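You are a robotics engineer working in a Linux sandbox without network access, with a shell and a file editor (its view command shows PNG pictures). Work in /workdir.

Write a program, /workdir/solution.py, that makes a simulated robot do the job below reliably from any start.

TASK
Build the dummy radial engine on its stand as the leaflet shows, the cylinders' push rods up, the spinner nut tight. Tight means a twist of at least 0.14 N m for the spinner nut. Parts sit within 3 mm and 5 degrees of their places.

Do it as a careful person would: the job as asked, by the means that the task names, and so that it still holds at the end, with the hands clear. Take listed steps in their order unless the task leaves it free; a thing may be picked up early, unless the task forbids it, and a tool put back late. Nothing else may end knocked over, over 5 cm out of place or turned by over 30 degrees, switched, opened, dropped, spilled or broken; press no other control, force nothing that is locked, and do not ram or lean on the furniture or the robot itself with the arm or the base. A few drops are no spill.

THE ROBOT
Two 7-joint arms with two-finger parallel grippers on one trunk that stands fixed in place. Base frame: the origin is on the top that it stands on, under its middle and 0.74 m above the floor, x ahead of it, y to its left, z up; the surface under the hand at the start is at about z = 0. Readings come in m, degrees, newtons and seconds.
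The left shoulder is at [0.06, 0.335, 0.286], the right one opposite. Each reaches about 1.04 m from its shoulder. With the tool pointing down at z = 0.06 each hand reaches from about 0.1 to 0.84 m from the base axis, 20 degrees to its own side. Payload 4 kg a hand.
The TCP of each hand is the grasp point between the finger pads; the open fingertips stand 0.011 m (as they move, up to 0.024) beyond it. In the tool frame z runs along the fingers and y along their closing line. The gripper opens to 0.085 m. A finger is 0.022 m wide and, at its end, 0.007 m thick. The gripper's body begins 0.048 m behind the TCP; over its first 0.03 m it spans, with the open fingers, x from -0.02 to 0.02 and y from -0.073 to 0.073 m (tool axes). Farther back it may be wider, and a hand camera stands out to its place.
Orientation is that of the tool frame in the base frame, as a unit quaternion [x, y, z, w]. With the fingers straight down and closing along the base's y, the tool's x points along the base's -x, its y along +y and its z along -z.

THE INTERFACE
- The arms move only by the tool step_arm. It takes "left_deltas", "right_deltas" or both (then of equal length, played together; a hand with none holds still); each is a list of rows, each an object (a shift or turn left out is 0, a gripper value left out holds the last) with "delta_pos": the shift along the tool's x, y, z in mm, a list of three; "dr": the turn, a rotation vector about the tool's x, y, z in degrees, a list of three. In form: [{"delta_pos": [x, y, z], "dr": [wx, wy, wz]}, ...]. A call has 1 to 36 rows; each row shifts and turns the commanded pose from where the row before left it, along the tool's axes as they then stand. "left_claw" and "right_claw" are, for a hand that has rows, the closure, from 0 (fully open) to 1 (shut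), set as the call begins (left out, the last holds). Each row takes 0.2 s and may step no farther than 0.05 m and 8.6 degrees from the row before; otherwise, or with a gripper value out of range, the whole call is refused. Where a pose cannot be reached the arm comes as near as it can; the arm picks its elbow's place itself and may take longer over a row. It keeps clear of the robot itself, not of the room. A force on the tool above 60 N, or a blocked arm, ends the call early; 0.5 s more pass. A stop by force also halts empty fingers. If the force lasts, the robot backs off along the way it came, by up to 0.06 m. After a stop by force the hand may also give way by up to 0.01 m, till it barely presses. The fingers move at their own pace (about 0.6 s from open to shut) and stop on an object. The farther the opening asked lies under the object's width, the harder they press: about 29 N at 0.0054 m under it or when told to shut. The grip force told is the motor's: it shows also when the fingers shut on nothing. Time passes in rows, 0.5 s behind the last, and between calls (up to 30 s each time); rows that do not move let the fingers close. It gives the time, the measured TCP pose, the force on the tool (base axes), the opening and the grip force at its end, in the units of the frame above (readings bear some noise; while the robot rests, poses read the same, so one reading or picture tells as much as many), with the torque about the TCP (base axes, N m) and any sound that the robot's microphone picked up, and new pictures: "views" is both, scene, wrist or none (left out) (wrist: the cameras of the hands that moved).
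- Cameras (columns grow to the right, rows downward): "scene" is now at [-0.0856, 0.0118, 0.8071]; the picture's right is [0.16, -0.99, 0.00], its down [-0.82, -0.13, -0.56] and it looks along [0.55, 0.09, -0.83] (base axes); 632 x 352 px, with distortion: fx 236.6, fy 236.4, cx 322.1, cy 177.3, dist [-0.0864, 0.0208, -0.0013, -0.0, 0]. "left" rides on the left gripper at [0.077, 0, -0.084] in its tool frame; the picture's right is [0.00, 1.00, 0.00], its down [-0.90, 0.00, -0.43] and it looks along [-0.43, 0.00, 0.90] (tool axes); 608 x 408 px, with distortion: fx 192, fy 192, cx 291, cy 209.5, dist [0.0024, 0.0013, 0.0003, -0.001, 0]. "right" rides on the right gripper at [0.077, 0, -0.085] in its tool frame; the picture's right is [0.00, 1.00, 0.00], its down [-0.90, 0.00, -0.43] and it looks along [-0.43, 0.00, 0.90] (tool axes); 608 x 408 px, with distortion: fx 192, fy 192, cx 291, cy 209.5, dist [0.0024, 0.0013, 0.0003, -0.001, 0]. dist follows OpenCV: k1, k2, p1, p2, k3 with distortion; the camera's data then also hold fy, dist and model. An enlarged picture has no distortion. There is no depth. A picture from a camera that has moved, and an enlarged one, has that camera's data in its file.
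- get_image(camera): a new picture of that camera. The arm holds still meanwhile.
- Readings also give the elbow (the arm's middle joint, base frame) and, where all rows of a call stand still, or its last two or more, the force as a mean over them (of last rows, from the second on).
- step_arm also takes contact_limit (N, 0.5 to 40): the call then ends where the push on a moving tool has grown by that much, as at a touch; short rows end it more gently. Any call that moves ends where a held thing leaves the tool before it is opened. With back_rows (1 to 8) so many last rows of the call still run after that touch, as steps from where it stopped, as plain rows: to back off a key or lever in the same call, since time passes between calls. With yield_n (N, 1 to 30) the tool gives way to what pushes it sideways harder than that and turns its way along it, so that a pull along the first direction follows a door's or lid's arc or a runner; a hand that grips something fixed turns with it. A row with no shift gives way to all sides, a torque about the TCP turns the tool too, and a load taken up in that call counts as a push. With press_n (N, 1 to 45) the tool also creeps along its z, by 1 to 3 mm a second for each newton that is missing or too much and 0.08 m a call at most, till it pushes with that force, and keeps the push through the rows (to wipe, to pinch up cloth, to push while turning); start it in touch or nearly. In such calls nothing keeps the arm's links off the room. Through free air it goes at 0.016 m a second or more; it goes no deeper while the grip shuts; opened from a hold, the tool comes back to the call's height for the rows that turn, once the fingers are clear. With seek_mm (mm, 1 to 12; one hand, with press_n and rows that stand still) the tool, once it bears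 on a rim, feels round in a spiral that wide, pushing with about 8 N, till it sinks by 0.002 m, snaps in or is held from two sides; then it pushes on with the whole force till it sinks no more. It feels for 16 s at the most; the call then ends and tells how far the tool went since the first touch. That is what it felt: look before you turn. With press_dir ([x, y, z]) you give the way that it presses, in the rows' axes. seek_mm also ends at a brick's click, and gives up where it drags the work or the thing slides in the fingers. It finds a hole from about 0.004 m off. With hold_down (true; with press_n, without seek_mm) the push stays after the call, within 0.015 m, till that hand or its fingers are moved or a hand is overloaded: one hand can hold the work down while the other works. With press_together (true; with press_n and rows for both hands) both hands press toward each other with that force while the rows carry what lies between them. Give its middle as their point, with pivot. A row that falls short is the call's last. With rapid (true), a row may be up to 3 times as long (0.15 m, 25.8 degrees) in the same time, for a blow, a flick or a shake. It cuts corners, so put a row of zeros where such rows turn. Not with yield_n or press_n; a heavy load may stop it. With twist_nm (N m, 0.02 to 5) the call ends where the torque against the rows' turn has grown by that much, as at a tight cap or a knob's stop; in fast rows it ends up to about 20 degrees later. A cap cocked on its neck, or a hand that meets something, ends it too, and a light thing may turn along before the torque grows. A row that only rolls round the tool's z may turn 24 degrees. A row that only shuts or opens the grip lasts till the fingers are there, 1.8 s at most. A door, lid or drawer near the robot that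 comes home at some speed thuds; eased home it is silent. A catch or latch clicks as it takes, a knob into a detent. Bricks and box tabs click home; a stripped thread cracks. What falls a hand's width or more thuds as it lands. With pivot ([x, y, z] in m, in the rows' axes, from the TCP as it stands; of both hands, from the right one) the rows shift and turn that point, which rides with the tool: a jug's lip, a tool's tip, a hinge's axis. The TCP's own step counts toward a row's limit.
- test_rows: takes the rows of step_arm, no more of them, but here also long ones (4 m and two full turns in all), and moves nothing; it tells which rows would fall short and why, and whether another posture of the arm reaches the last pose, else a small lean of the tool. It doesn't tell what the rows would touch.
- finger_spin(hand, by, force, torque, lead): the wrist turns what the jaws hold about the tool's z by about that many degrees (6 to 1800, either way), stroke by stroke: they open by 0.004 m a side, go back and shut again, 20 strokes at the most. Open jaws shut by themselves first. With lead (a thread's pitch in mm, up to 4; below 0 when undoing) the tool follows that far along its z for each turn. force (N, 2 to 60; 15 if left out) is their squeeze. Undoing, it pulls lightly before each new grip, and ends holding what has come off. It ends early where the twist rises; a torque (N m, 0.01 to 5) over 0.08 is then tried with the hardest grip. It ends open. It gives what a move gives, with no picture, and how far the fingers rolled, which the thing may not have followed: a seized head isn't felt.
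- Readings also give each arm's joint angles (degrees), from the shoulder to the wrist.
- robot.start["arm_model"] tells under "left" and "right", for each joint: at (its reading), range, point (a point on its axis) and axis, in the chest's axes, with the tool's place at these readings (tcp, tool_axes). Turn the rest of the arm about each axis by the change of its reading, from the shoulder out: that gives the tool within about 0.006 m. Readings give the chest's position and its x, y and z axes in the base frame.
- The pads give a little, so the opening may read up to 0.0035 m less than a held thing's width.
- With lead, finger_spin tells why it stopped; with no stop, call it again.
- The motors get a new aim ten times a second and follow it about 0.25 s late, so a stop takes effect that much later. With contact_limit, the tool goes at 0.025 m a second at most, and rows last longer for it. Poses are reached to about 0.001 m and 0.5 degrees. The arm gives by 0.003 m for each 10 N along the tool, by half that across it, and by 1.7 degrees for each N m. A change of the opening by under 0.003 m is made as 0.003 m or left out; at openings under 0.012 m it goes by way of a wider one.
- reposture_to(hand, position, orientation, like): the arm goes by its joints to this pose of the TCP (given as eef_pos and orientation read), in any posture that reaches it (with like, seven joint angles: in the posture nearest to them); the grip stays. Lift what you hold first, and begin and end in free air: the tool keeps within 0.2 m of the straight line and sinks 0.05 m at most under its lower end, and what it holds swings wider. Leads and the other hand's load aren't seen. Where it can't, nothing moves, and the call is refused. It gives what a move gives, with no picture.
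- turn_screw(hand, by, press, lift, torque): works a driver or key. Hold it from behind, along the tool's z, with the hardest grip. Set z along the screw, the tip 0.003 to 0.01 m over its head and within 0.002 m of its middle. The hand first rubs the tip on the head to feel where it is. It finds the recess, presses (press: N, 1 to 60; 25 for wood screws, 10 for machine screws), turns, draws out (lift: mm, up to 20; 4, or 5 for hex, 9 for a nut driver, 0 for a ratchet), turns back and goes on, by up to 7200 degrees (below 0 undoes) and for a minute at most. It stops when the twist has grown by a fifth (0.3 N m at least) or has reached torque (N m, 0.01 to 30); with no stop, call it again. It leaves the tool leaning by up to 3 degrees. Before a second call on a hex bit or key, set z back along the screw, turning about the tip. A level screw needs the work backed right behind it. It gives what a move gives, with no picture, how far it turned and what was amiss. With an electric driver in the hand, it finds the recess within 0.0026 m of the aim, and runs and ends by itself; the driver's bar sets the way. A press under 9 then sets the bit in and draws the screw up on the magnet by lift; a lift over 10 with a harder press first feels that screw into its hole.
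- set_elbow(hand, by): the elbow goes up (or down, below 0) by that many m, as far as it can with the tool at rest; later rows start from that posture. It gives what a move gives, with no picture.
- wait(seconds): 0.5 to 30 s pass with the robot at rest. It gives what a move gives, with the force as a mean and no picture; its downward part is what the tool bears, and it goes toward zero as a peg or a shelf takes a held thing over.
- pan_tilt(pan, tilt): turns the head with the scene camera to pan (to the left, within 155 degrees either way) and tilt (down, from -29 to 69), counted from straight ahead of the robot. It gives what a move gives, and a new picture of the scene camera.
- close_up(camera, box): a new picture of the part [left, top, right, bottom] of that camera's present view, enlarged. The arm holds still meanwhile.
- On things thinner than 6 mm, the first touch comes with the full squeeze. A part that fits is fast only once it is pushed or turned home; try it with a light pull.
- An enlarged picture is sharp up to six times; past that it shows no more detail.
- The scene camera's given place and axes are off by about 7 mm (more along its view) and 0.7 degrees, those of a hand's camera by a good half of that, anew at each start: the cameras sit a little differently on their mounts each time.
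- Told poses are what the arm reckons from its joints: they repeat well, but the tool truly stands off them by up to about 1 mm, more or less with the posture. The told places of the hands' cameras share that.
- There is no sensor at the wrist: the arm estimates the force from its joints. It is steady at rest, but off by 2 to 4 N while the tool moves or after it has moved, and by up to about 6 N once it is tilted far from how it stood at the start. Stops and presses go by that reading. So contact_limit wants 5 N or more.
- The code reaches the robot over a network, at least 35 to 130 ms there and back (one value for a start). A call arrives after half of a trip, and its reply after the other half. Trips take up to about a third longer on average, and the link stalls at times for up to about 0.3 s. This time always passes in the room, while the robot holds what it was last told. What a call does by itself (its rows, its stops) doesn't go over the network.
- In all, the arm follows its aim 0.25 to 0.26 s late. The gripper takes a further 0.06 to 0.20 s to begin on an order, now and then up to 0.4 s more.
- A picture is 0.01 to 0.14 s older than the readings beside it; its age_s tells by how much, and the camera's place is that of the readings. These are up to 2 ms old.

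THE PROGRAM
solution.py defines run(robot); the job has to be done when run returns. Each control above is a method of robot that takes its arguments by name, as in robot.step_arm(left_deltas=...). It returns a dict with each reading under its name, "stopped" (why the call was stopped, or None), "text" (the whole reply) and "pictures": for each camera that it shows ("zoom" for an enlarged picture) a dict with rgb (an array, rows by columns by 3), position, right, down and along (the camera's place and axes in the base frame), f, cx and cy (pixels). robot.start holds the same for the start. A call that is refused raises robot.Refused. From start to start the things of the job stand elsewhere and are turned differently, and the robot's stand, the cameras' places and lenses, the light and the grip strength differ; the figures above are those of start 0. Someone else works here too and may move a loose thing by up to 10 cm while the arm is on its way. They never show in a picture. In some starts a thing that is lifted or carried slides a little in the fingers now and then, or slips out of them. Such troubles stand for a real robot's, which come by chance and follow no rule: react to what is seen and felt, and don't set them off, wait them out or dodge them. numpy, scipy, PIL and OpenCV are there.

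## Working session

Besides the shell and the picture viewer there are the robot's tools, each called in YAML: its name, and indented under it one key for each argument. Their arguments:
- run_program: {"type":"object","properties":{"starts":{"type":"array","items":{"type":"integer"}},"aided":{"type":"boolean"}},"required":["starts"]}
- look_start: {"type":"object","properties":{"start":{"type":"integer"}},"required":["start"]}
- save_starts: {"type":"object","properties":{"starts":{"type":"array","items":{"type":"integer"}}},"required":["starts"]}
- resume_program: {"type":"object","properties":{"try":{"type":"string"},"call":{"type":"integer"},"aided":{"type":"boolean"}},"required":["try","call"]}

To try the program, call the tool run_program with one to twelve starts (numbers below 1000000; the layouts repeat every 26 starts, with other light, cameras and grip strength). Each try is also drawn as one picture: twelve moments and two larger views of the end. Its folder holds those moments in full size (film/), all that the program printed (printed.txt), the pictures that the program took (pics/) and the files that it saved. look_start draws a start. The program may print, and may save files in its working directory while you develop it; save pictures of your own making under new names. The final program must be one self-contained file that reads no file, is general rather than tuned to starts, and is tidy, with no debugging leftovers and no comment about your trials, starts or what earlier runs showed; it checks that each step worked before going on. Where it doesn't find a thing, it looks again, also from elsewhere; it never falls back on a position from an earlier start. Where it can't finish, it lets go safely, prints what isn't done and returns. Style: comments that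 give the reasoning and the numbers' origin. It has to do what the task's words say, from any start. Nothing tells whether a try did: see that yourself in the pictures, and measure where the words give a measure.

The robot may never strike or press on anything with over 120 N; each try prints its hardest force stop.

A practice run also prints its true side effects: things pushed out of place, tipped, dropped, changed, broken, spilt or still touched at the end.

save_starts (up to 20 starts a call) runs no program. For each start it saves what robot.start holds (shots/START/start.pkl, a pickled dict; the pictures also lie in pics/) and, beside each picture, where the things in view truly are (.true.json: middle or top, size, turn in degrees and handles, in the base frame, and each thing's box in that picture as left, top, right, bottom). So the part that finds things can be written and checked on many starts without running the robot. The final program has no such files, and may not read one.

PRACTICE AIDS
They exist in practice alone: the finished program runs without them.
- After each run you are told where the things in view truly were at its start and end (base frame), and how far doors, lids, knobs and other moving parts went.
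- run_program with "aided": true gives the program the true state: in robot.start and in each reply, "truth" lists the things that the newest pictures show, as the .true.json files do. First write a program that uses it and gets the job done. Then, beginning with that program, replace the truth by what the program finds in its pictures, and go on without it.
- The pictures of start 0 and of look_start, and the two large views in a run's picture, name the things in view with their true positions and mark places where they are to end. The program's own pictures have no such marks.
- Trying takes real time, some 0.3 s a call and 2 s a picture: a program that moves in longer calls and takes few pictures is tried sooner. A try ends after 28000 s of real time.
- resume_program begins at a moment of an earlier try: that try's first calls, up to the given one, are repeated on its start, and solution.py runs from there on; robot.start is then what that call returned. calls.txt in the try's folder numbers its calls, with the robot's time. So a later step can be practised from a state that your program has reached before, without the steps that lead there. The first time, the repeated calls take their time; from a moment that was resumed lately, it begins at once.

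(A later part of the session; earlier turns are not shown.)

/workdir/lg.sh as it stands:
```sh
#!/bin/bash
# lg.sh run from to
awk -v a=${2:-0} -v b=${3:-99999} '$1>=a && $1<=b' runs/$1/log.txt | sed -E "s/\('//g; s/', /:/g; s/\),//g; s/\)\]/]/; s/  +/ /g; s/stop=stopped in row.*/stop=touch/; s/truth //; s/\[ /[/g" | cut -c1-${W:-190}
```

run_program:
  starts: [208,210,220,223,225,227,219,230,232,212,231,218]
  aided: true

```text
start 208: the program ran to its end; ended at 790 s after 399 calls; force stops 0; side effects: none; picture: runs/034_start208/film.png
truly, at the start (base frame, m): finned cylinder middle [0.373, 0.018, 0.015], turned -125.0 degrees; finned cylinder middle [0.347, 0.126, 0.015], turned -91.0 degrees; finned cylinder middle [0.653, 0.086, 0.015], turned 71.0 degrees; finned cylinder middle [0.572, 0.018, 0.015], turned 30.0 degrees; finned cylinder middle [0.356, -0.187, 0.015], turned -57.0 degrees; finned cylinder middle [0.193, 0.005, 0.015], turned -161.0 degrees; finned cylinder middle [0.367, -0.08, 0.015], turned 51.0 degrees; crankcase cover middle [0.548, 0.314, 0.015], turned -10.0 degrees; ignition ring middle [0.632, 0.525, 0.005], turned 178.0 degrees; drive hub middle [0.809, 0.253, 0.006], turned -88.0 degrees; wooden propeller middle [0.594, 0.113, 0.006], turned -134.0 degrees; propeller washer middle [0.694, 0.274, 0.016], turned 35.0 degrees; spinner nut middle [0.629, 0.22, 0.013], turned 114.0 degrees; leaflet middle [0.372, 0.402, 0.133], turned 52.0 degrees
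truly, at the end (base frame, m): finned cylinder middle [0.433, 0.123, 0.059], turned -123.0 degrees; finned cylinder middle [0.483, 0.117, 0.059], turned -71.0 degrees; finned cylinder middle [0.423, 0.214, 0.059], turned 135.0 degrees; finned cylinder middle [0.514, 0.203, 0.059], turned 32.0 degrees; finned cylinder middle [0.519, 0.152, 0.059], turned -20.0 degrees; finned cylinder middle [0.407, 0.165, 0.059], turned -174.0 degrees; finned cylinder middle [0.471, 0.23, 0.059], turned 83.0 degrees; crankcase cover middle [0.465, 0.172, 0.083], turned 5.0 degrees; ignition ring middle [0.465, 0.172, 0.087], turned -167.0 degrees; drive hub middle [0.464, 0.172, 0.104], turned -53.0 degrees; wooden propeller middle [0.465, 0.172, 0.116], turned -135.0 degrees; propeller washer middle [0.465, 0.172, 0.124], turned 51.0 degrees; spinner nut middle [0.465, 0.172, 0.143], turned -87.0 degrees
Setback: the drive hub slipped out.
The engine is built and its nut is tight.

start 210: the program ran to its end; ended at 788 s after 403 calls; force stops 0; side effects: none; picture: runs/034_start210/film.png
truly, at the start (base frame, m): finned cylinder middle [0.282, -0.265, 0.015], turned -108.0 degrees; finned cylinder middle [0.191, -0.057, 0.015], turned 31.0 degrees; finned cylinder middle [0.261, 0.173, 0.015], turned 35.0 degrees; finned cylinder middle [0.268, -0.11, 0.015], turned 70.0 degrees; finned cylinder middle [0.392, 0.0, 0.015], turned 130.0 degrees; finned cylinder middle [0.225, 0.077, 0.015], turned 125.0 degrees; finned cylinder middle [0.368, 0.108, 0.015], turned 108.0 degrees; crankcase cover middle [0.622, 0.219, 0.015], turned 62.0 degrees; ignition ring middle [0.767, 0.411, 0.005], turned 94.0 degrees; drive hub middle [0.58, 0.294,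 0.006], turned -170.0 degrees; wooden propeller middle [0.652, 0.087, 0.006], turned -125.0 degrees; propeller washer middle [0.68, 0.299, 0.016], turned 26.0 degrees; spinner nut middle [0.755, 0.2, 0.013], turned -163.0 degrees; leaflet middle [0.405, 0.415, 0.133], turned 36.0 degrees
truly, at the end (base frame, m): finned cylinder middle [0.484, 0.117, 0.059], turned -71.0 degrees; finned cylinder middle [0.514, 0.202, 0.059], turned 32.0 degrees; finned cylinder middle [0.519, 0.153, 0.059], turned -20.0 degrees; finned cylinder middle [0.471, 0.23, 0.059], turned 83.0 degrees; finned cylinder middle [0.407, 0.165, 0.059], turned -174.0 degrees; finned cylinder middle [0.433, 0.123, 0.059], turned -122.0 degrees; finned cylinder middle [0.423, 0.214, 0.059], turned 135.0 degrees; crankcase cover middle [0.465, 0.172, 0.083], turned 77.0 degrees; ignition ring middle [0.464, 0.171, 0.087], turned 108.0 degrees; drive hub middle [0.464, 0.172, 0.104], turned -156.0 degrees; wooden propeller middle [0.464, 0.172, 0.116], turned -134.0 degrees; propeller washer middle [0.465, 0.172, 0.124], turned 41.0 degrees; spinner nut middle [0.465, 0.172, 0.143], turned -134.0 degrees
The engine is built and its nut is tight.

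start 220: the program ran to its end; ended at 822 s after 396 calls; force stops 0; side effects: none; picture: runs/034_start220/film.png
truly, at the start (base frame, m): finned cylinder middle [0.263, -0.409, 0.015], turned 163.0 degrees; finned cylinder middle [0.154, -0.384, 0.015], turned 172.0 degrees; finned cylinder middle [0.317, -0.319, 0.015], turned 94.0 degrees; finned cylinder middle [0.19, -0.132, 0.015], turned 2.0 degrees; finned cylinder middle [0.16, -0.239, 0.015], turned -41.0 degrees; finned cylinder middle [0.32, -0.119, 0.015], turned 55.0 degrees; finned cylinder middle [0.245, -0.315, 0.015], turned 48.0 degrees; crankcase cover middle [0.835, -0.279, 0.015], turned -49.0 degrees; ignition ring middle [0.635, -0.253, 0.005], turned 25.0 degrees; drive hub middle [0.434, -0.088, 0.006], turned 73.0 degrees; wooden propeller middle [0.519, -0.382, 0.006], turned 10.0 degrees; propeller washer middle [0.723, -0.335, 0.016], turned 2.0 degrees; spinner nut middle [0.374, -0.289, 0.013], turned 88.0 degrees; leaflet middle [0.511, 0.076, 0.133], turned -9.0 degrees
truly, at the end (base frame, m): finned cylinder middle [0.393, -0.22, 0.059], turned -167.0 degrees; finned cylinder middle [0.425, -0.26, 0.059], turned -116.0 degrees; finned cylinder middle [0.404, -0.171, 0.059], turned 142.0 degrees; finned cylinder middle [0.507, -0.22, 0.059], turned -13.0 degrees; finned cylinder middle [0.475, -0.26, 0.059], turned -65.0 degrees; finned cylinder middle [0.496, -0.171, 0.059], turned 38.0 degrees; finned cylinder middle [0.45, -0.148, 0.059], turned 90.0 degrees; crankcase cover middle [0.45, -0.207, 0.083], turned -49.0 degrees; ignition ring middle [0.45, -0.208, 0.087], turned 26.0 degrees; drive hub middle [0.45, -0.207, 0.104], turned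 66.0 degrees; wooden propeller middle [0.45, -0.207, 0.116], turned 1.0 degrees; propeller washer middle [0.45, -0.207, 0.124], turned 4.0 degrees; spinner nut middle [0.45, -0.207, 0.143], turned -102.0 degrees
The engine is built and its nut is tight.

start 223: the program ran to its end; ended at 770 s after 364 calls; force stops 0; side effects: none; picture: runs/034_start223/film.png
truly, at the start (base frame, m): finned cylinder middle [0.597, 0.201, 0.015], turned -112.0 degrees; finned cylinder middle [0.64, 0.13, 0.015], turned 11.0 degrees; finned cylinder middle [0.46, 0.395, 0.015], turned 161.0 degrees; finned cylinder middle [0.616, 0.414, 0.015], turned -156.0 degrees; finned cylinder middle [0.814, 0.287, 0.015], turned 68.0 degrees; finned cylinder middle [0.742, 0.212, 0.015], turned -120.0 degrees; finned cylinder middle [0.658, 0.321, 0.015], turned -91.0 degrees; crankcase cover middle [0.131, 0.14, 0.015], turned 32.0 degrees; ignition ring middle [0.265, 0.074, 0.005], turned -60.0 degrees; drive hub middle [0.285, 0.263, 0.006], turned -87.0 degrees; wooden propeller middle [0.494, 0.305, 0.006], turned 1.0 degrees; propeller washer middle [0.327, 0.338, 0.016], turned -144.0 degrees; spinner nut middle [0.183, 0.392, 0.013], turned 92.0 degrees; leaflet middle [0.548, -0.025, 0.133], turned -179.0 degrees; washer peg middle [0.327, 0.338, 0.011], turned -144.0 degrees
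truly, at the end (base frame, m): finned cylinder middle [0.496, 0.171, 0.059], turned -38.0 degrees; finned cylinder middle [0.507, 0.22, 0.059], turned 14.0 degrees; finned cylinder middle [0.425, 0.259, 0.059], turned 116.0 degrees; finned cylinder middle [0.393, 0.22, 0.059], turned 167.0 degrees; finned cylinder middle [0.475, 0.259, 0.059], turned 64.0 degrees; finned cylinder middle [0.405, 0.171, 0.059], turned -141.0 degrees; finned cylinder middle [0.45, 0.149, 0.059], turned -90.0 degrees; crankcase cover middle [0.45, 0.207, 0.083], turned 32.0 degrees; ignition ring middle [0.45, 0.208, 0.087], turned -60.0 degrees; drive hub middle [0.45, 0.207, 0.104], turned -87.0 degrees; wooden propeller middle [0.45, 0.207, 0.116], turned 0.0 degrees; propeller washer middle [0.45, 0.207, 0.124], turned -145.0 degrees; spinner nut middle [0.45, 0.207, 0.143], turned 119.0 degrees
The engine is built and its nut is tight.

start 225: the program ran to its end; ended at 835 s after 397 calls; force stops 0; side effects: none; picture: runs/034_start225/film.png
truly, at the start (base frame, m): finned cylinder middle [0.495, -0.312, 0.015], turned 92.0 degrees; finned cylinder middle [0.312, -0.256, 0.015], turned -56.0 degrees; finned cylinder middle [0.179, -0.3, 0.015], turned -131.0 degrees; finned cylinder middle [0.112, -0.061, 0.015], turned -143.0 degrees; finned cylinder middle [0.177, -0.367, 0.015], turned 7.0 degrees; finned cylinder middle [0.14, -0.14, 0.015], turned -92.0 degrees; finned cylinder middle [0.248, -0.165, 0.015], turned 105.0 degrees; crankcase cover middle [0.756, -0.411, 0.015], turned -33.0 degrees; ignition ring middle [0.634, -0.247, 0.005], turned -2.0 degrees; drive hub middle [0.529, -0.091, 0.006], turned 128.0 degrees; wooden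 propeller middle [0.495, -0.401, 0.006], turned 8.0 degrees; propeller washer middle [0.75, -0.273, 0.016], turned -9.0 degrees; spinner nut middle [0.789, -0.148, 0.013], turned -101.0 degrees; leaflet middle [0.421, 0.059, 0.133], turned 5.0 degrees; washer peg middle [0.75, -0.273, 0.011], turned -9.0 degrees
truly, at the end (base frame, m): finned cylinder middle [0.451, -0.149, 0.059], turned 89.0 degrees; finned cylinder middle [0.475, -0.259, 0.059], turned -64.0 degrees; finned cylinder middle [0.496, -0.171, 0.059], turned 38.0 degrees; finned cylinder middle [0.393, -0.22, 0.059], turned -167.0 degrees; finned cylinder middle [0.507, -0.22, 0.059], turned -13.0 degrees; finned cylinder middle [0.425, -0.26, 0.059], turned -116.0 degrees; finned cylinder middle [0.404, -0.171, 0.059], turned 141.0 degrees; crankcase cover middle [0.45, -0.207, 0.083], turned -32.0 degrees; ignition ring middle [0.45, -0.207, 0.087], turned -2.0 degrees; drive hub middle [0.45, -0.207, 0.104], turned 128.0 degrees; wooden propeller middle [0.45, -0.207, 0.116], turned 1.0 degrees; propeller washer middle [0.45, -0.207, 0.124], turned -11.0 degrees; spinner nut middle [0.45, -0.207, 0.143], turned 120.0 degrees
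The engine is built and its nut is tight.

start 227: the program ran to its end; ended at 705 s after 353 calls; force stops 0; side effects: none; picture: runs/034_start227/film.png
truly, at the start (base frame, m): finned cylinder middle [0.355, -0.283, 0.015], turned -17.0 degrees; finned cylinder middle [0.154, -0.265, 0.015], turned -141.0 degrees; finned cylinder middle [0.071, -0.101, 0.015], turned -156.0 degrees; finned cylinder middle [0.24, -0.083, 0.015], turned 162.0 degrees; finned cylinder middle [0.243, -0.162, 0.015], turned 111.0 degrees; finned cylinder middle [0.259, -0.382, 0.015], turned 94.0 degrees; finned cylinder middle [0.15, -0.183, 0.015], turned 106.0 degrees; crankcase cover middle [0.843, -0.33, 0.015], turned -172.0 degrees; ignition ring middle [0.794, -0.096, 0.005], turned -177.0 degrees; drive hub middle [0.744, -0.363, 0.006], turned 96.0 degrees; wooden propeller middle [0.467, -0.356, 0.006], turned -179.0 degrees; propeller washer middle [0.644, -0.396, 0.016], turned -35.0 degrees; spinner nut middle [0.672, -0.128, 0.013], turned 22.0 degrees; leaflet middle [0.445, 0.084, 0.133], turned 9.0 degrees; washer peg middle [0.644, -0.396, 0.011], turned -35.0 degrees
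truly, at the end (base frame, m): finned cylinder middle [0.506, -0.22, 0.059], turned -13.0 degrees; finned cylinder middle [0.424, -0.26, 0.059], turned -116.0 degrees; finned cylinder middle [0.393, -0.22, 0.059], turned -167.0 degrees; finned cylinder middle [0.24, -0.083, 0.015], turned 162.0 degrees; finned cylinder middle [0.45, -0.149, 0.059], turned 90.0 degrees; finned cylinder middle [0.495, -0.171, 0.059], turned 39.0 degrees; finned cylinder middle [0.405, -0.171, 0.059], turned 142.0 degrees; crankcase cover middle [0.843, -0.33, 0.015], turned -172.0 degrees; ignition ring middle [0.794, -0.096, 0.005], turned -177.0 degrees; drive hub middle [0.744, -0.363, 0.006], turned 96.0 degrees; wooden propeller middle [0.467, -0.356, 0.006], turned -179.0 degrees; propeller washer middle [0.644, -0.396, 0.016], turned -35.0 degrees; spinner nut middle [0.672, -0.128, 0.013], turned 22.0 degrees
Setback: the right arm finds no free way.
Setback: the right arm finds no free way.
Setback: the right arm finds no free way.
Setback: the right arm finds no free way.
Setback: the right arm finds no free way.
Setback: the right arm finds no free way.
Not finished: no cylinder can be found and reached. Still to be fitted: cylinder, cover, ignition ring, drive hub, propeller, washer, spinner nut.

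start 219: the program ran to its end; ended at 792 s after 396 calls; force stops 0; side effects: none; picture: runs/034_start219/film.png
truly, at the start (base frame, m): finned cylinder middle [0.45, 0.328, 0.015], turned -22.0 degrees; finned cylinder middle [0.603, 0.202, 0.015], turned -168.0 degrees; finned cylinder middle [0.596, 0.294, 0.015], turned -111.0 degrees; finned cylinder middle [0.575, 0.385, 0.015], turned -106.0 degrees; finned cylinder middle [0.697, 0.289, 0.015], turned 104.0 degrees; finned cylinder middle [0.808, 0.129, 0.015], turned -54.0 degrees; finned cylinder middle [0.594, 0.127, 0.015], turned 61.0 degrees; crankcase cover middle [0.214, 0.182, 0.015], turned 103.0 degrees; ignition ring middle [0.28, 0.281, 0.005], turned 22.0 degrees; drive hub middle [0.217, 0.104, 0.006], turned 180.0 degrees; wooden propeller middle [0.348, 0.304, 0.006], turned 87.0 degrees; propeller washer middle [0.165, 0.352, 0.016], turned 166.0 degrees; spinner nut middle [0.443, 0.393, 0.013], turned -152.0 degrees; leaflet middle [0.48, -0.088, 0.133], turned -166.0 degrees
truly, at the end (base frame, m): finned cylinder middle [0.496, 0.171, 0.059], turned -39.0 degrees; finned cylinder middle [0.393, 0.22, 0.059], turned 167.0 degrees; finned cylinder middle [0.405, 0.171, 0.059], turned -141.0 degrees; finned cylinder middle [0.45, 0.148, 0.059], turned -90.0 degrees; finned cylinder middle [0.425, 0.259, 0.059], turned 116.0 degrees; finned cylinder middle [0.507, 0.22, 0.059], turned 13.0 degrees; finned cylinder middle [0.475, 0.259, 0.059], turned 64.0 degrees; crankcase cover middle [0.45, 0.207, 0.083], turned 102.0 degrees; ignition ring middle [0.451, 0.207, 0.087], turned 22.0 degrees; drive hub middle [0.45, 0.207, 0.104], turned -174.0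 degrees; wooden propeller middle [0.45, 0.207, 0.116], turned -1.0 degrees; propeller washer middle [0.45, 0.207, 0.124], turned 170.0 degrees; spinner nut middle [0.45, 0.207, 0.143], turned 107.0 degrees
The engine is built and its nut is tight.

start 230: the program ran to its end; ended at 763 s after 369 calls; force stops 0; side effects: none; picture: runs/034_start230/film.png
truly, at the start (base frame, m): finned cylinder middle [0.462, 0.363, 0.015], turned -49.0 degrees; finned cylinder middle [0.516, 0.277, 0.015], turned 17.0 degrees; finned cylinder middle [0.763, 0.204, 0.015], turned 145.0 degrees; finned cylinder middle [0.552, 0.086, 0.015], turned -109.0 degrees; finned cylinder middle [0.621, 0.162, 0.015], turned -129.0 degrees; finned cylinder middle [0.458, 0.05, 0.015], turned 12.0 degrees; finned cylinder middle [0.633, 0.066, 0.015], turned 128.0 degrees; crankcase cover middle [0.13, 0.108, 0.015], turned 173.0 degrees; ignition ring middle [0.104, 0.237, 0.005], turned -8.0 degrees; drive hub middle [0.222, 0.14, 0.006], turned 70.0 degrees; wooden propeller middle [0.232, 0.34, 0.006], turned -13.0 degrees; propeller washer middle [0.19, 0.227, 0.016], turned 147.0 degrees; spinner nut middle [0.275, 0.078, 0.013], turned 40.0 degrees; leaflet middle [0.49, -0.093, 0.133], turned -178.0 degrees; washer peg middle [0.19, 0.227, 0.011], turned 147.0 degrees
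truly, at the end (base frame, m): finned cylinder middle [0.446, 0.121, 0.059], turned -38.0 degrees; finned cylinder middle [0.425, 0.21, 0.059], turned 64.0 degrees; finned cylinder middle [0.343, 0.17, 0.059], turned 167.0 degrees; finned cylinder middle [0.4, 0.099, 0.059], turned -90.0 degrees; finned cylinder middle [0.354, 0.121, 0.059], turned -141.0 degrees; finned cylinder middle [0.457, 0.17, 0.059], turned 13.0 degrees; finned cylinder middle [0.374, 0.209, 0.059], turned 116.0 degrees; crankcase cover middle [0.4, 0.157, 0.083], turned 173.0 degrees; ignition ring middle [0.4, 0.157, 0.087], turned -8.0 degrees; drive hub middle [0.4, 0.157, 0.104], turned 70.0 degrees; wooden propeller middle [0.4, 0.157, 0.116], turned -1.0 degrees; propeller washer middle [0.4, 0.157, 0.124], turned 142.0 degrees; spinner nut middle [0.4, 0.157, 0.143], turned -74.0 degrees
The engine is built and its nut is tight.

start 232: the program ran to its end; ended at 796 s after 376 calls; force stops 0; side effects: none; picture: runs/034_start232/film.png
truly, at the start (base frame, m): finned cylinder middle [0.698, 0.254, 0.015], turned 92.0 degrees; finned cylinder middle [0.836, 0.273, 0.015], turned 122.0 degrees; finned cylinder middle [0.509, 0.044, 0.015], turned -155.0 degrees; finned cylinder middle [0.602, 0.218, 0.015], turned 75.0 degrees; finned cylinder middle [0.488, 0.251, 0.015], turned 145.0 degrees; finned cylinder middle [0.683, 0.122, 0.015], turned 50.0 degrees; finned cylinder middle [0.779, 0.124, 0.015], turned 177.0 degrees; crankcase cover middle [0.088, 0.161, 0.015], turned -62.0 degrees; ignition ring middle [-0.004, 0.241, 0.005], turned -179.0 degrees; drive hub middle [0.27, 0.259, 0.006], turned -62.0 degrees; wooden propeller middle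 [0.481, 0.352, 0.006], turned 6.0 degrees; propeller washer middle [0.232, 0.144, 0.016], turned -145.0 degrees; spinner nut middle [0.285, 0.365, 0.013], turned 93.0 degrees; leaflet middle [0.371, -0.136, 0.133], turned 175.0 degrees; washer peg middle [0.232, 0.144, 0.011], turned -145.0 degrees
truly, at the end (base frame, m): finned cylinder middle [0.375, 0.209, 0.059], turned 116.0 degrees; finned cylinder middle [0.445, 0.12, 0.059], turned -39.0 degrees; finned cylinder middle [0.354, 0.12, 0.059], turned -141.0 degrees; finned cylinder middle [0.425, 0.21, 0.059], turned 64.0 degrees; finned cylinder middle [0.343, 0.17, 0.059], turned 167.0 degrees; finned cylinder middle [0.457, 0.17, 0.059], turned 13.0 degrees; finned cylinder middle [0.4, 0.098, 0.059], turned -90.0 degrees; crankcase cover middle [0.4, 0.157, 0.083], turned -62.0 degrees; ignition ring middle [0.399, 0.157, 0.087], turned -179.0 degrees; drive hub middle [0.4, 0.157, 0.104], turned -67.0 degrees; wooden propeller middle [0.4, 0.157, 0.116], turned 1.0 degrees; propeller washer middle [0.4, 0.157, 0.124], turned -142.0 degrees; spinner nut middle [0.4, 0.157, 0.143], turned -90.0 degrees
The engine is built and its nut is tight.

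start 212: the program ran to its end; ended at 1280 s after 483 calls; force stops 0; side effects: none; picture: runs/034_start212/film.png
truly, at the start (base frame, m): finned cylinder middle [0.533, 0.276, 0.015], turned -97.0 degrees; finned cylinder middle [0.674, 0.285, 0.015], turned 154.0 degrees; finned cylinder middle [0.549, 0.076, 0.015], turned -123.0 degrees; finned cylinder middle [0.762, 0.098, 0.015], turned 97.0 degrees; finned cylinder middle [0.78, 0.249, 0.015], turned 30.0 degrees; finned cylinder middle [0.596, 0.31, 0.015], turned -64.0 degrees; finned cylinder middle [0.64, 0.085, 0.015], turned 10.0 degrees; crankcase cover middle [0.172, 0.132, 0.015], turned 40.0 degrees; ignition ring middle [0.069, 0.228, 0.005], turned -107.0 degrees; drive hub middle [0.02, 0.127, 0.006], turned 132.0 degrees; wooden propeller middle [0.359, 0.269, 0.006], turned 166.0 degrees; propeller washer middle [0.198, 0.321, 0.016], turned -159.0 degrees; spinner nut middle [0.289, 0.18, 0.013], turned 144.0 degrees; leaflet middle [0.4, -0.113, 0.133], turned 179.0 degrees
truly, at the end (base frame, m): finned cylinder middle [0.4, 0.099, 0.059], turned -90.0 degrees; finned cylinder middle [0.343, 0.17, 0.059], turned 167.0 degrees; finned cylinder middle [0.355, 0.121, 0.059], turned -141.0 degrees; finned cylinder middle [0.375, 0.21, 0.059], turned 116.0 degrees; finned cylinder middle [0.426, 0.21, 0.059], turned 64.0 degrees; finned cylinder middle [0.446, 0.121, 0.059], turned -38.0 degrees; finned cylinder middle [0.457, 0.17, 0.059], turned 13.0 degrees; crankcase cover middle [0.4, 0.157, 0.083], turned 40.0 degrees; ignition ring middle [0.401, 0.157, 0.087], turned -105.0 degrees; drive hub middle [0.4, 0.157, 0.104], turned 130.0 degrees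; wooden propeller middle [0.4, 0.157, 0.116], turned -179.0 degrees; propeller washer middle [0.4, 0.157, 0.124], turned -158.0 degrees; spinner nut middle [0.4, 0.157, 0.143], turned 142.0 degrees
Setback: the fingers missed the cylinder.
Setback: the left arm finds no free way.
Setback: the left arm finds no free way.
Setback: the left arm finds no free way.
The engine is built and its nut is tight.

start 231: the program ran to its end; ended at 812 s after 426 calls; force stops 0; side effects: none; picture: runs/034_start231/film.png
truly, at the start (base frame, m): finned cylinder middle [0.677, -0.006, 0.015], turned -113.0 degrees; finned cylinder middle [0.7, 0.079, 0.015], turned -175.0 degrees; finned cylinder middle [0.663, 0.2, 0.015], turned 31.0 degrees; finned cylinder middle [0.755, 0.182, 0.015], turned -36.0 degrees; finned cylinder middle [0.724, 0.342, 0.015], turned -50.0 degrees; finned cylinder middle [0.611, 0.091, 0.015], turned 150.0 degrees; finned cylinder middle [0.522, 0.209, 0.015], turned 109.0 degrees; crankcase cover middle [0.215, 0.071, 0.015], turned -170.0 degrees; ignition ring middle [-0.054, 0.3, 0.005], turned -49.0 degrees; drive hub middle [0.407, 0.047, 0.006], turned 95.0 degrees; wooden propeller middle [0.434, 0.331, 0.006], turned 169.0 degrees; propeller washer middle [0.253, 0.285, 0.016], turned 153.0 degrees; spinner nut middle [0.269, 0.158, 0.013], turned 108.0 degrees; leaflet middle [0.378, -0.13, 0.133], turned 178.0 degrees; washer peg middle [0.253, 0.285, 0.011], turned 153.0 degrees
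truly, at the end (base frame, m): finned cylinder middle [0.355, 0.121, 0.059], turned -142.0 degrees; finned cylinder middle [0.344, 0.17, 0.059], turned 167.0 degrees; finned cylinder middle [0.457, 0.17, 0.059], turned 13.0 degrees; finned cylinder middle [0.446, 0.121, 0.059], turned -39.0 degrees; finned cylinder middle [0.4, 0.099, 0.059], turned -89.0 degrees; finned cylinder middle [0.375, 0.21, 0.059], turned 115.0 degrees; finned cylinder middle [0.425, 0.209, 0.059], turned 64.0 degrees; crankcase cover middle [0.4, 0.157, 0.083], turned -169.0 degrees; ignition ring middle [0.4, 0.157, 0.087], turned -48.0 degrees; wooden propeller middle [0.4, 0.157, 0.116], turned -179.0 degrees; propeller washer middle [0.4, 0.157, 0.124], turned 143.0 degrees; spinner nut middle [-0.115, -0.125, 0.013], turned -112.0 degrees; leaflet middle [0.378, -0.13, 0.133], turned 178.0 degrees
Setback: the left arm finds no free way.
Setback: the left arm finds no free way.
Setback: the left arm finds no free way.
Setback: the left arm finds no free way.
Setback: the left arm finds no free way.
Setback: the left arm finds no free way.
Setback: the right arm was stopped: stopped in row 3 (right hand): the arm was blocked (forearm on something outside); the commanded pose is now the measured one.
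Setback: the right arm was stopped: stopped in row 2 (right hand): the arm was blocked (forearm on something outside); the commanded pose is now the measured one.
Setback: the right arm was stopped: stopped in row 3 (right hand): the arm was blocked (forearm on something outside); the commanded pose is now the measured one.
Setback: the right arm was stopped: stopped in row 3 (right hand): the arm was blocked (forearm on something outside); the commanded pose is now the measured one.
Setback: the right arm was stopped: stopped in row 3 (right hand): the arm was blocked; the commanded pose is now the measured one.
Setback: the right arm was stopped: stopped in row 4 (right hand): the arm was blocked (forearm on something outside); the commanded pose is now the measured one.
Setback: the right arm was stopped: stopped in row 3 (right hand): the arm was blocked (forearm on something outside); the commanded pose is now the measured one.
Setback: the right arm was stopped: stopped in row 2 (right hand): the arm was blocked (forearm on something outside); the commanded pose is now the measured one.
Setback: the right arm was stopped: stopped in row 2 (right hand): the arm was blocked (forearm on something outside); the commanded pose is now the measured one.
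Setback: the right arm was stopped: stopped in row 3 (right hand): the arm was blocked; the commanded pose is now the measured one.
Not finished: the spinner nut could not be fitted. Still to be fitted: spinner nut.

start 218: the program ran to its end; ended at 800 s after 384 calls; force stops 0; side effects: none; picture: runs/034_start218/film.png
truly, at the start (base frame, m): finned cylinder middle [0.63, 0.158, 0.015], turned 10.0 degrees; finned cylinder middle [0.758, 0.019, 0.015], turned -14.0 degrees; finned cylinder middle [0.763, 0.174, 0.015], turned 60.0 degrees; finned cylinder middle [0.805, 0.284, 0.015], turned 9.0 degrees; finned cylinder middle [0.551, 0.3, 0.015], turned -20.0 degrees; finned cylinder middle [0.551, 0.198, 0.015], turned -108.0 degrees; finned cylinder middle [0.522, 0.087, 0.015], turned -70.0 degrees; crankcase cover middle [0.14, 0.156, 0.015], turned 76.0 degrees; ignition ring middle [0.016, 0.169, 0.005], turned 77.0 degrees; drive hub middle [0.477, 0.325, 0.006], turned -57.0 degrees; wooden propeller middle [0.331, 0.305, 0.006], turned -17.0 degrees; propeller washer middle [0.158, 0.275, 0.016], turned -154.0 degrees; spinner nut middle [0.291, 0.052, 0.013], turned 60.0 degrees; leaflet middle [0.477, -0.123, 0.133], turned -171.0 degrees
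truly, at the end (base frame, m): finned cylinder middle [0.457, 0.171, 0.059], turned 14.0 degrees; finned cylinder middle [0.343, 0.17, 0.059], turned 167.0 degrees; finned cylinder middle [0.425, 0.21, 0.059], turned 64.0 degrees; finned cylinder middle [0.375, 0.21, 0.059], turned 116.0 degrees; finned cylinder middle [0.446, 0.121, 0.059], turned -38.0 degrees; finned cylinder middle [0.4, 0.099, 0.059], turned -90.0 degrees; finned cylinder middle [0.355, 0.121, 0.059], turned -141.0 degrees; crankcase cover middle [0.4, 0.157, 0.083], turned 77.0 degrees; ignition ring middle [0.399, 0.157, 0.087], turned 77.0 degrees; drive hub middle [0.4, 0.157, 0.104], turned -68.0 degrees; wooden propeller middle [0.4, 0.157, 0.116], turned 1.0 degrees; propeller washer middle [0.4, 0.157, 0.124], turned -155.0 degrees; spinner nut middle [0.4, 0.157, 0.143], turned 104.0 degrees
The engine is built and its nut is tight.
```

```bash
cd /workdir; W=190 ./lg.sh 034_start227 | grep -E "PLAN|PRINT|REFUSED|!|margin" | tail -22; echo; W=190 ./lg.sh 034_start212 | grep -E "PLAN|PRINT|REFUSED|!" | tail -28; echo;  W=230 ./lg.sh 034_start231 440 | grep -v "survey" | head -70; ls runs/034_start227/s*.pkl runs/034_start212/s*.pkl runs/034_start231/s*.pkl | xargs -n1 basename | tr '\n' ' '
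```

```text
395 PLAN cylinder right [0.15 0.21 0.015] span 26 leans [0.] open 42 cost 18 
395 PRINT Setback: the right arm finds no free way.
405 PLAN cylinder right [0.15 0.21 0.015] span 26 leans [0.] open 42 cost 43 
405 PRINT Setback: the right arm finds no free way.
414 PLAN cylinder right [0.15 0.21 0.015] span 26 leans [0.] open 42 cost 68 
414 PRINT Setback: the right arm finds no free way.
424 PLAN cylinder right [0.15 0.21 0.015] span 26 leans [0.] open 42 cost 74 fetch 
424 PRINT Setback: the right arm finds no free way.
433 PLAN cylinder right [0.15 0.21 0.015] span 26 leans [0.] open 42 cost 93 
433 PRINT Setback: the right arm finds no free way.
442 PLAN cylinder right [0.15 0.21 0.015] span 63 leans [0.] open 79 cost 97 fetch 
442 PRINT Setback: the right arm finds no free way.
450 PLAN cylinder right [0.15 0.21 0.015] span 26 leans [0.] open 42 cost 99 fetch 
476 glide margin [0.004]
492 PLAN cylinder right [0.21 0.24 0.015] span 26 leans [0.] open 42 cost 18 
506 glide margin [0.021]
542 PLAN cylinder right [0.258 -0.382 0.015] span 26 leans [-45.] open 42 cost 82 
578 PLAN cylinder right [0.258 -0.382 0.015] span 26 leans [15.] open 42 cost 95 fetch 
583 glide margin [0.002]
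602 PLAN cylinder right [0.63 -0.27 0.015] span 26 leans [0.] open 42 cost 13 
605 glide margin [0.059]
689 PRINT Not finished: no cylinder can be found and reached. Still to be fitted: cylinder, cover, ignition ring, drive hub, propeller, washer, spinner nut.

720 PLAN cover left [0.171 0.132 0.015] span 30 leans [15.] open 46 cost 27 
744 ! step_arm stopped in row 3 (left hand): it sank and bears again, or is held from two sides; the commanded pose is now the measured one None [(array([0.405, 0.156, 0.181] array([0.403, 0
752 ! step_arm stopped in row 3 (left hand): it sank and bears again, or is held from two sides; the commanded pose is now the measured one None [(array([0.403, 0.156, 0.166] array([0.404, 0
757 PLAN ignition ring left [0.069 0.227 0.005] span 46 leans [30.] open 62 cost 45 
771 REFUSED left [46.6, 37.3, -57.3, 137.5, 27.7, 55.7, 141.1] [36.2, 28.1, -12.3, 87.4, 25.1, 89.1, -144.2] other [-4.8, 0.2, -4.9, 89.6, 0.3, 20.3, -145.3]
771 REFUSED left [46.6, 37.3, -57.3, 137.5, 27.7, 55.7, 141.1] [41.4, 32.7, -34.8, 112.4, 26.4, 72.4, -1.6] other [-4.8, 0.2, -4.9, 89.6, 0.3, 20.3, -145.3]
799 PLAN drive hub left [0.021 0.126 0.006] span 26 leans [30.] open 42 cost 45 
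837 ! step_arm stopped in row 3 (left hand): it sank and bears again, or is held from two sides; the commanded pose is now the measured one None [(array([0.394, 0.156, 0.152] array([0.394, 0
841 PLAN propeller left [0.357 0.287 0.006] DRAG [-0.013 0.038]
847 PLAN propeller right [0.357 0.287 0.006] span 24 leans [15.] open 40 cost 189 fetch 
879 PLAN propeller left [0.6 0.18 0.006] span 24 leans [0.] open 40 cost 16 
906 ! step_arm stopped in row 3 (left hand): it sank and bears again, or is held from two sides; the commanded pose is now the measured one None [(array([0.402, 0.156, 0.15 ] array([0.401, 0
912 PLAN washer left [0.198 0.321 0.016] span 24 leans [30.] open 40 cost 46 
945 PLAN spinner nut left [0.062 -0.218 0.013] span 26 leans [60. -38.] open 42 cost 136 fetch 
945 PRINT Setback: the left arm finds no free way.
953 PLAN spinner nut left [0.062 -0.218 0.013] span 26 leans [60. -38.] open 42 cost 161 fetch 
953 PRINT Setback: the left arm finds no free way.
962 PLAN spinner nut left [0.062 -0.218 0.013] span 26 leans [60. -38.] open 42 cost 186 fetch 
962 PRINT Setback: the left arm finds no free way.
971 PLAN spinner nut right [0.062 -0.218 0.013] span 26 leans [60. -38.] open 42 cost 203 fetch 
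1000 REFUSED right [-6.2, -45.4, -133.2, 127.5, 5.2, 68.3, -141.4] [-27.4, -27.4, -149.0, 134.2, 14.4, 52.1, 31.6] other [-31.4, 0.1, -1.2, 89.6, -1.0, 20.5, 161.5]
1018 PLAN spinner nut left [0.06 -0.18 0.016] span 26 leans [0.] open 42 cost 14 
1053 REFUSED left [59.1, 28.9, -57.1, 102.8, 50.7, 70.0, 18.6] [-105.0, -34.8, -101.3, 104.2, -36.0, 71.9, -166.1] other [-21.6, 0.7, -21.6, 89.3, -0.5, 20.1, 34.6]
1059 REFUSED left [-23.1, -1.3, -80.9, 103.4, 8.9, 71.6, -75.7] [-105.0, -34.8, -101.3, 104.2, -36.0, 71.9, -166.1] other [-21.6, 0.7, -21.6, 89.3, -0.5, 20.1, 34.6]
1244 ! finger_spin the twist at the wrist rose to the torque asked for None []
1256 ! finger_spin the twist at the wrist rose to the torque asked for None []
1267 ! finger_spin the twist at the wrist rose to the torque asked for None []
1271 PRINT The engine is built and its nut is tight.

441 shut z=40.6 off=[[0.33 0.14 0.19] [0.11 0.2 0. ]] F=[-2.1 1. 2.6] w=29.6 stop=None
448 held 75 cover 1.37 [[-0.48 0.04 -0.34] [-0.05 -0.04 0. ]] w=29.6 crankcas d=[-0.4 0.5 -0.3] yaw -170.0 tilt 0
451 caught 56.3
457 ! step_arm stopped in row 3 (left hand): it sank and bears again, or is held from two sides; the commanded pose is now the measured one None [(array([0.4 , 0.157, 0.164] array([0.4 , 0.157, 0.108] 0.029, 'cover']
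458 depth [[0.1 -0.44 0.45] [-0.07 -0.16 0.02]] [-2.7 1.7 6.2] True
461 FITTED 76 cover 0.87 [[-0.23 0.22 0.43] [0.09 0.01 -0.05]] crankcas d=[0.1 0. -0.5] yaw -169.0 tilt 0
462 PLAN ignition ring left [-0.055 0.3 0.005] span 46 leans [30.] open 62 cost 45 
475 found 78 ignition ring yaw -0 up 1.00 m 2.81 [-0.055 0.3 0.005] [ign:3.84 ign:3.49] ignition d=[-0.5 -0.3 0. ] yaw -49.0 tilt 0
475 glide margin [0.008]
481 shut z=26.4 off=[[0.14 0.09 0.15] [0.14 -0.08 0.04]] F=[-2.6 2.7 0.6] w=45.2 stop=None
483 REFUSED left [25.0, -51.5, -98.2, 134.9, -35.4, 72.4, -122.4] [10.3, 12.3, -48.2, 112.7, 43.9, 65.5, -109.0] other [2.2, -0.1, 2.3, 90.0, -0.9, 20.1, 141.9]
491 held 79 ignition ring 1.5 [[0.59 0.03 -0.47] [-0. -0.04 -0. ]] w=44.8 ignition d=[-0.5 0.3 -0. ] yaw -49.0 tilt 0
495 depth [[0.16 -0.12 0.97] [0.17 -0.03 -0.17]] [0. -0.5 0.9] True
498 FITTED 80 ignition ring 0.97 [[-0.4 -0.15 0.99] [-0.02 -0.03 0.03]] ignition d=[0.1 0. -0.5] yaw -48.0 tilt 0
499 PLAN drive hub left [0.6 0.24 0.006] span 26 leans [0.] open 42 cost 13 
505 found 82 drive hub yaw -0 up 1.00 m 2.76 [0.601 0.24 0.006] [dri:3.81 dri:3.46 spi:2.44] drive hu d=[-0. -0.2 -0. ] yaw 95.0 tilt 0
505 glide margin [0.056]
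511 shut z=26.1 off=[[-0.43 0.16 -0.02] [0.13 -0.1 -0.17]] F=[-1.8 2.2 0.9] w=25.6 stop=None
515 held 83 drive hub 1.25 [[0.07 -0.01 -0.02] [-0. -0.01 -0. ]] w=25.6 drive hu d=[-0.3 -0. -0.2] yaw 94.0 tilt 0
519 depth [[0.07 -0.17 0.34] [0.01 -0.11 0.2 ]] [-1.6 1.2 1.3] True
521 FITTED 84 drive hub 0.83 [[0.13 -0.06 0.04] [0.01 -0.03 -0. ]] drive hu d=[0.1 0. -0.5] yaw 93.0 tilt 0
522 PLAN propeller left [0.435 0.331 0.006] span 24 leans [0.] open 40 cost 13 
527 found 86 propeller yaw 170 up 1.00 m 2.57 [0.435 0.331 0.006] [pro:3.62 pro:3.26 spi:1.38] wooden p d=[0.5 -0.1 -0. ] yaw 169.0 tilt 0
527 glide margin [0.056]
533 shut z=25.9 off=[[-0.37 -0.35 0.3 ] [-0.22 0.13 0.14]] F=[1.2 -0.1 -0.4] w=23.9 stop=None
540 held 87 propeller 1.26 [[-0.05 0.07 -0.03] [-0. -0.28 1.39]] w=23.9 wooden p d=[-0.4 0.3 -0.3] yaw 180.0 tilt 0
543 depth [[0.04 0.07 0.33] [0. -0.17 -0.22]] [-2.1 -0.9 5.3] True
546 square 1.0 1.3126877546310425 wooden p d=[0.1 0. -6.5] yaw -179.0 tilt 0
546 FITTED 88 propeller 0.79 [[0.37 -0.12 0.05] [-0.03 -0.3 0.9 ]] wooden p d=[0.1 0. -0.5] yaw -179.0 tilt 0
548 PLAN washer left [0.253 0.285 0.016] span 24 leans [15.] open 40 cost 31 
563 found 90 washer yaw -0 up 1.00 m 2.67 [0.253 0.285 0.016] [was:3.52 was:3.18 was:2.08] propelle d=[-0.5 -0.3 -0. ] yaw 153.0 tilt 0
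563 glide margin [0.027]
568 shut z=37.1 off=[[0.1 -0.47 -0.36] [0.1 -0.08 0.18]] F=[-1.6 -0.4 -0.2] w=23.6 stop=None
575 held 91 washer 1.58 [[-0. 0.02 -0.01] [0. -0. 0.]] w=23.2 propelle d=[-0.4 0.1 0.2] yaw 152.0 tilt 2
577 depth [[-0.47 0.63 4.49] [0.06 -0.05 0.01]] [-0.1 3.8 2.5] True
580 FITTED 92 washer 0.84 [[0.16 -0.15 0.14] [-0.02 -0.02 -0.01]] propelle d=[0.1 0. -0.5] yaw 143.0 tilt 0
581 PLAN spinner nut left [0.032 -0.177 0.013] span 26 leans [-30. 60.] open 42 cost 134 fetch 
581 PRINT Setback: the left arm finds no free way.
589 PLAN spinner nut left [0.032 -0.177 0.013] span 26 leans [60. -30.] open 42 cost 137 fetch 
589 PRINT Setback: the left arm finds no free way.
599 PLAN spinner nut left [0.032 -0.177 0.013] span 26 leans [-30. 60.] open 42 cost 159 fetch 
599 PRINT Setback: the left arm finds no free way.
607 PLAN spinner nut left [0.032 -0.177 0.013] span 26 leans [60. -30.] open 42 cost 162 fetch 
607 PRINT Setback: the left arm finds no free way.
617 PLAN spinner nut left [0.032 -0.177 0.013] span 26 leans [-30. 60.] open 42 cost 184 fetch 
617 PRINT Setback: the left arm finds no free way.
626 PLAN spinner nut left [0.032 -0.177 0.013] span 26 leans [60. -30.] open 42 cost 187 fetch 
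626 PRINT Setback: the left arm finds no free way.
635 PLAN spinner nut right [0.032 -0.177 0.013] span 26 leans [-30. 60.] open 42 cost 204 fetch 
712 calibrated right [0.96, 0.96, 0.89, 0.87, 0.95, 0.95, 0.79, 0.79, 0.72, 0.79, 0.74, 0.73] [-0.1 0.94 0. ] [77.04 0.13 -85.5 ] [[2.58 -0.42 10.78] [0.05 0.1 -0.01]] [[399.93 157.09 44.17] [0.01 0.04 -90.23]] 0.37
731 found 94 spinner nut yaw -12 up -0.00 m 2.36 [0.031 -0.177 0.013] [spi:3.41 spi:3.05 spi:2.72] spinner d=[-0.7 0.3 -0. ] yaw 70.0 tilt 90
731 glide margin [0.021]
737 shut z=31.1 off=[[-0.2 -0.09 0.27] [-0.1 0.02 0.28]] F=[1.6 0.3 0.1] w=25.3 stop=None
741 REFUSED right [2.2, -71.9, -42.0, 121.2, -26.5, 99.7, 129.1] [10.2, -45.7, -152.2, 135.8, 22.6, 52.2, -158.2] other [-33.4, 0.1, -3.5, 89.7, 0.0, 20.4, 160.5]
741 REFUSED right [2.2, -71.9, -42.0, 121.2, -26.5, 99.7, 129.1] [5.8, -59.2, -96.7, 128.6, -2.1, 76.2, -13.9] other [-33.4, 0.1, -3.5, 89.7, 0.0, 20.4, 160.5]
758 ! step_arm stopped in row 3 (right hand): the arm was blocked (forearm on something outside); the commanded pose is now the measured one None [(array([0.013, -0.188, 0.123] array([0.012, -0.188, 0.11 ] 0.025, 'spinner nut']
758 PRINT Setback: the right arm was stopped: stopped in row 3 (right hand): the arm was blocked (forearm on something outside); the commanded pose is now the measured one.
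762 ! step_arm stopped in row 2 (right hand): the arm was blocked (forearm on something outside); the commanded pose is now the measured one None [(array([0.012, -0.188, 0.11 ] array([0.016, -0.186, 0.121] 0.025, 'spinner nut']
762 PRINT Setback: the right arm was stopped: stopped in row 2 (right hand): the arm was blocked (forearm on something outside); the commanded pose is now the measured one.
765 ! step_arm stopped in row 3 (right hand): the arm was blocked (forearm on something outside); the commanded pose is now the measured one None [(array([0.016, -0.186, 0.121] array([0.019, -0.185, 0.147] 0.025, 'spinner nut']
765 PRINT Setback: the right arm was stopped: stopped in row 3 (right hand): the arm was blocked (forearm on something outside); the commanded pose is now the measured one.
772 ! step_arm stopped in row 3 (right hand): the arm was blocked (forearm on something outside); the commanded pose is now the measured one None [(array([0.013, -0.188, 0.123] array([0.012, -0.188, 0.11 ] 0.025, 'spinner nut']
772 PRINT Setback: the right arm was stopped: stopped in row 3 (right hand): the arm was blocked (forearm on something outside); the commanded pose is now the measured one.
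776 ! step_arm stopped in row 3 (right hand): the arm was blocked; the commanded pose is now the measured one None [(array([0.012, -0.188, 0.11 ] array([0.017, -0.185, 0.138] 0.025, 'spinner nut']
776 PRINT Setback: the right arm was stopped: stopped in row 3 (right hand): the arm was blocked; the commanded pose is now the measured one.
780 ! step_arm stopped in row 4 (right hand): the arm was blocked (forearm on something outside); the commanded pose is now the measured one None [(array([0.017, -0.185, 0.138] array([0.019, -0.185, 0.168] 0.025, 'spinner nut']
780 PRINT Setback: the right arm was stopped: stopped in row 4 (right hand): the arm was blocked (forearm on something outside); the commanded pose is now the measured one.
786 ! step_arm stopped in row 3 (right hand): the arm was blocked (forearm on something outside); the commanded pose is now the measured one None [(array([0.013, -0.188, 0.123] array([0.012, -0.188, 0.111] 0.025, 'spinner nut']
786 PRINT Setback: the right arm was stopped: stopped in row 3 (right hand): the arm was blocked (forearm on something outside); the commanded pose is now the measured one.
789 ! step_arm stopped in row 2 (right hand): the arm was blocked (forearm on something outside); the commanded pose is now the measured one None [(array([0.012, -0.188, 0.111] array([0.016, -0.187, 0.12 ] 0.025, 'spinner nut']
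s036.pkl s070.pkl s083.pkl s100.pkl s121.pkl s142.pkl s164.pkl s186.pkl s208.pkl s215.pkl s242.pkl s266.pkl s311.pkl s332.pkl s354.pkl s377.pkl s399.pkl s418.pkl s419.pkl s420.pkl s441.pkl s059.pkl s087.pkl s111.pkl s132.pkl s153.pkl s171.pkl s192.pkl s210.pkl s212.pkl s214.pkl s216.pkl s218.pkl s219.pkl s241.pkl s267.pkl s304.pkl s325.pkl s045.pkl s065.pkl s080.pkl s097.pkl s122.pkl s143.pkl s164.pkl s185.pkl s206.pkl s228.pkl s249.pkl s281.pkl s302.pkl s320.pkl s339.pkl s358.pkl s359.pkl s360.pkl s361.pkl s362.pkl s363.pkl s394.pkl s396.pkl s398.pkl s402.pkl s404.pkl s406.pkl s410.pkl s412.pkl s414.pkl 
```

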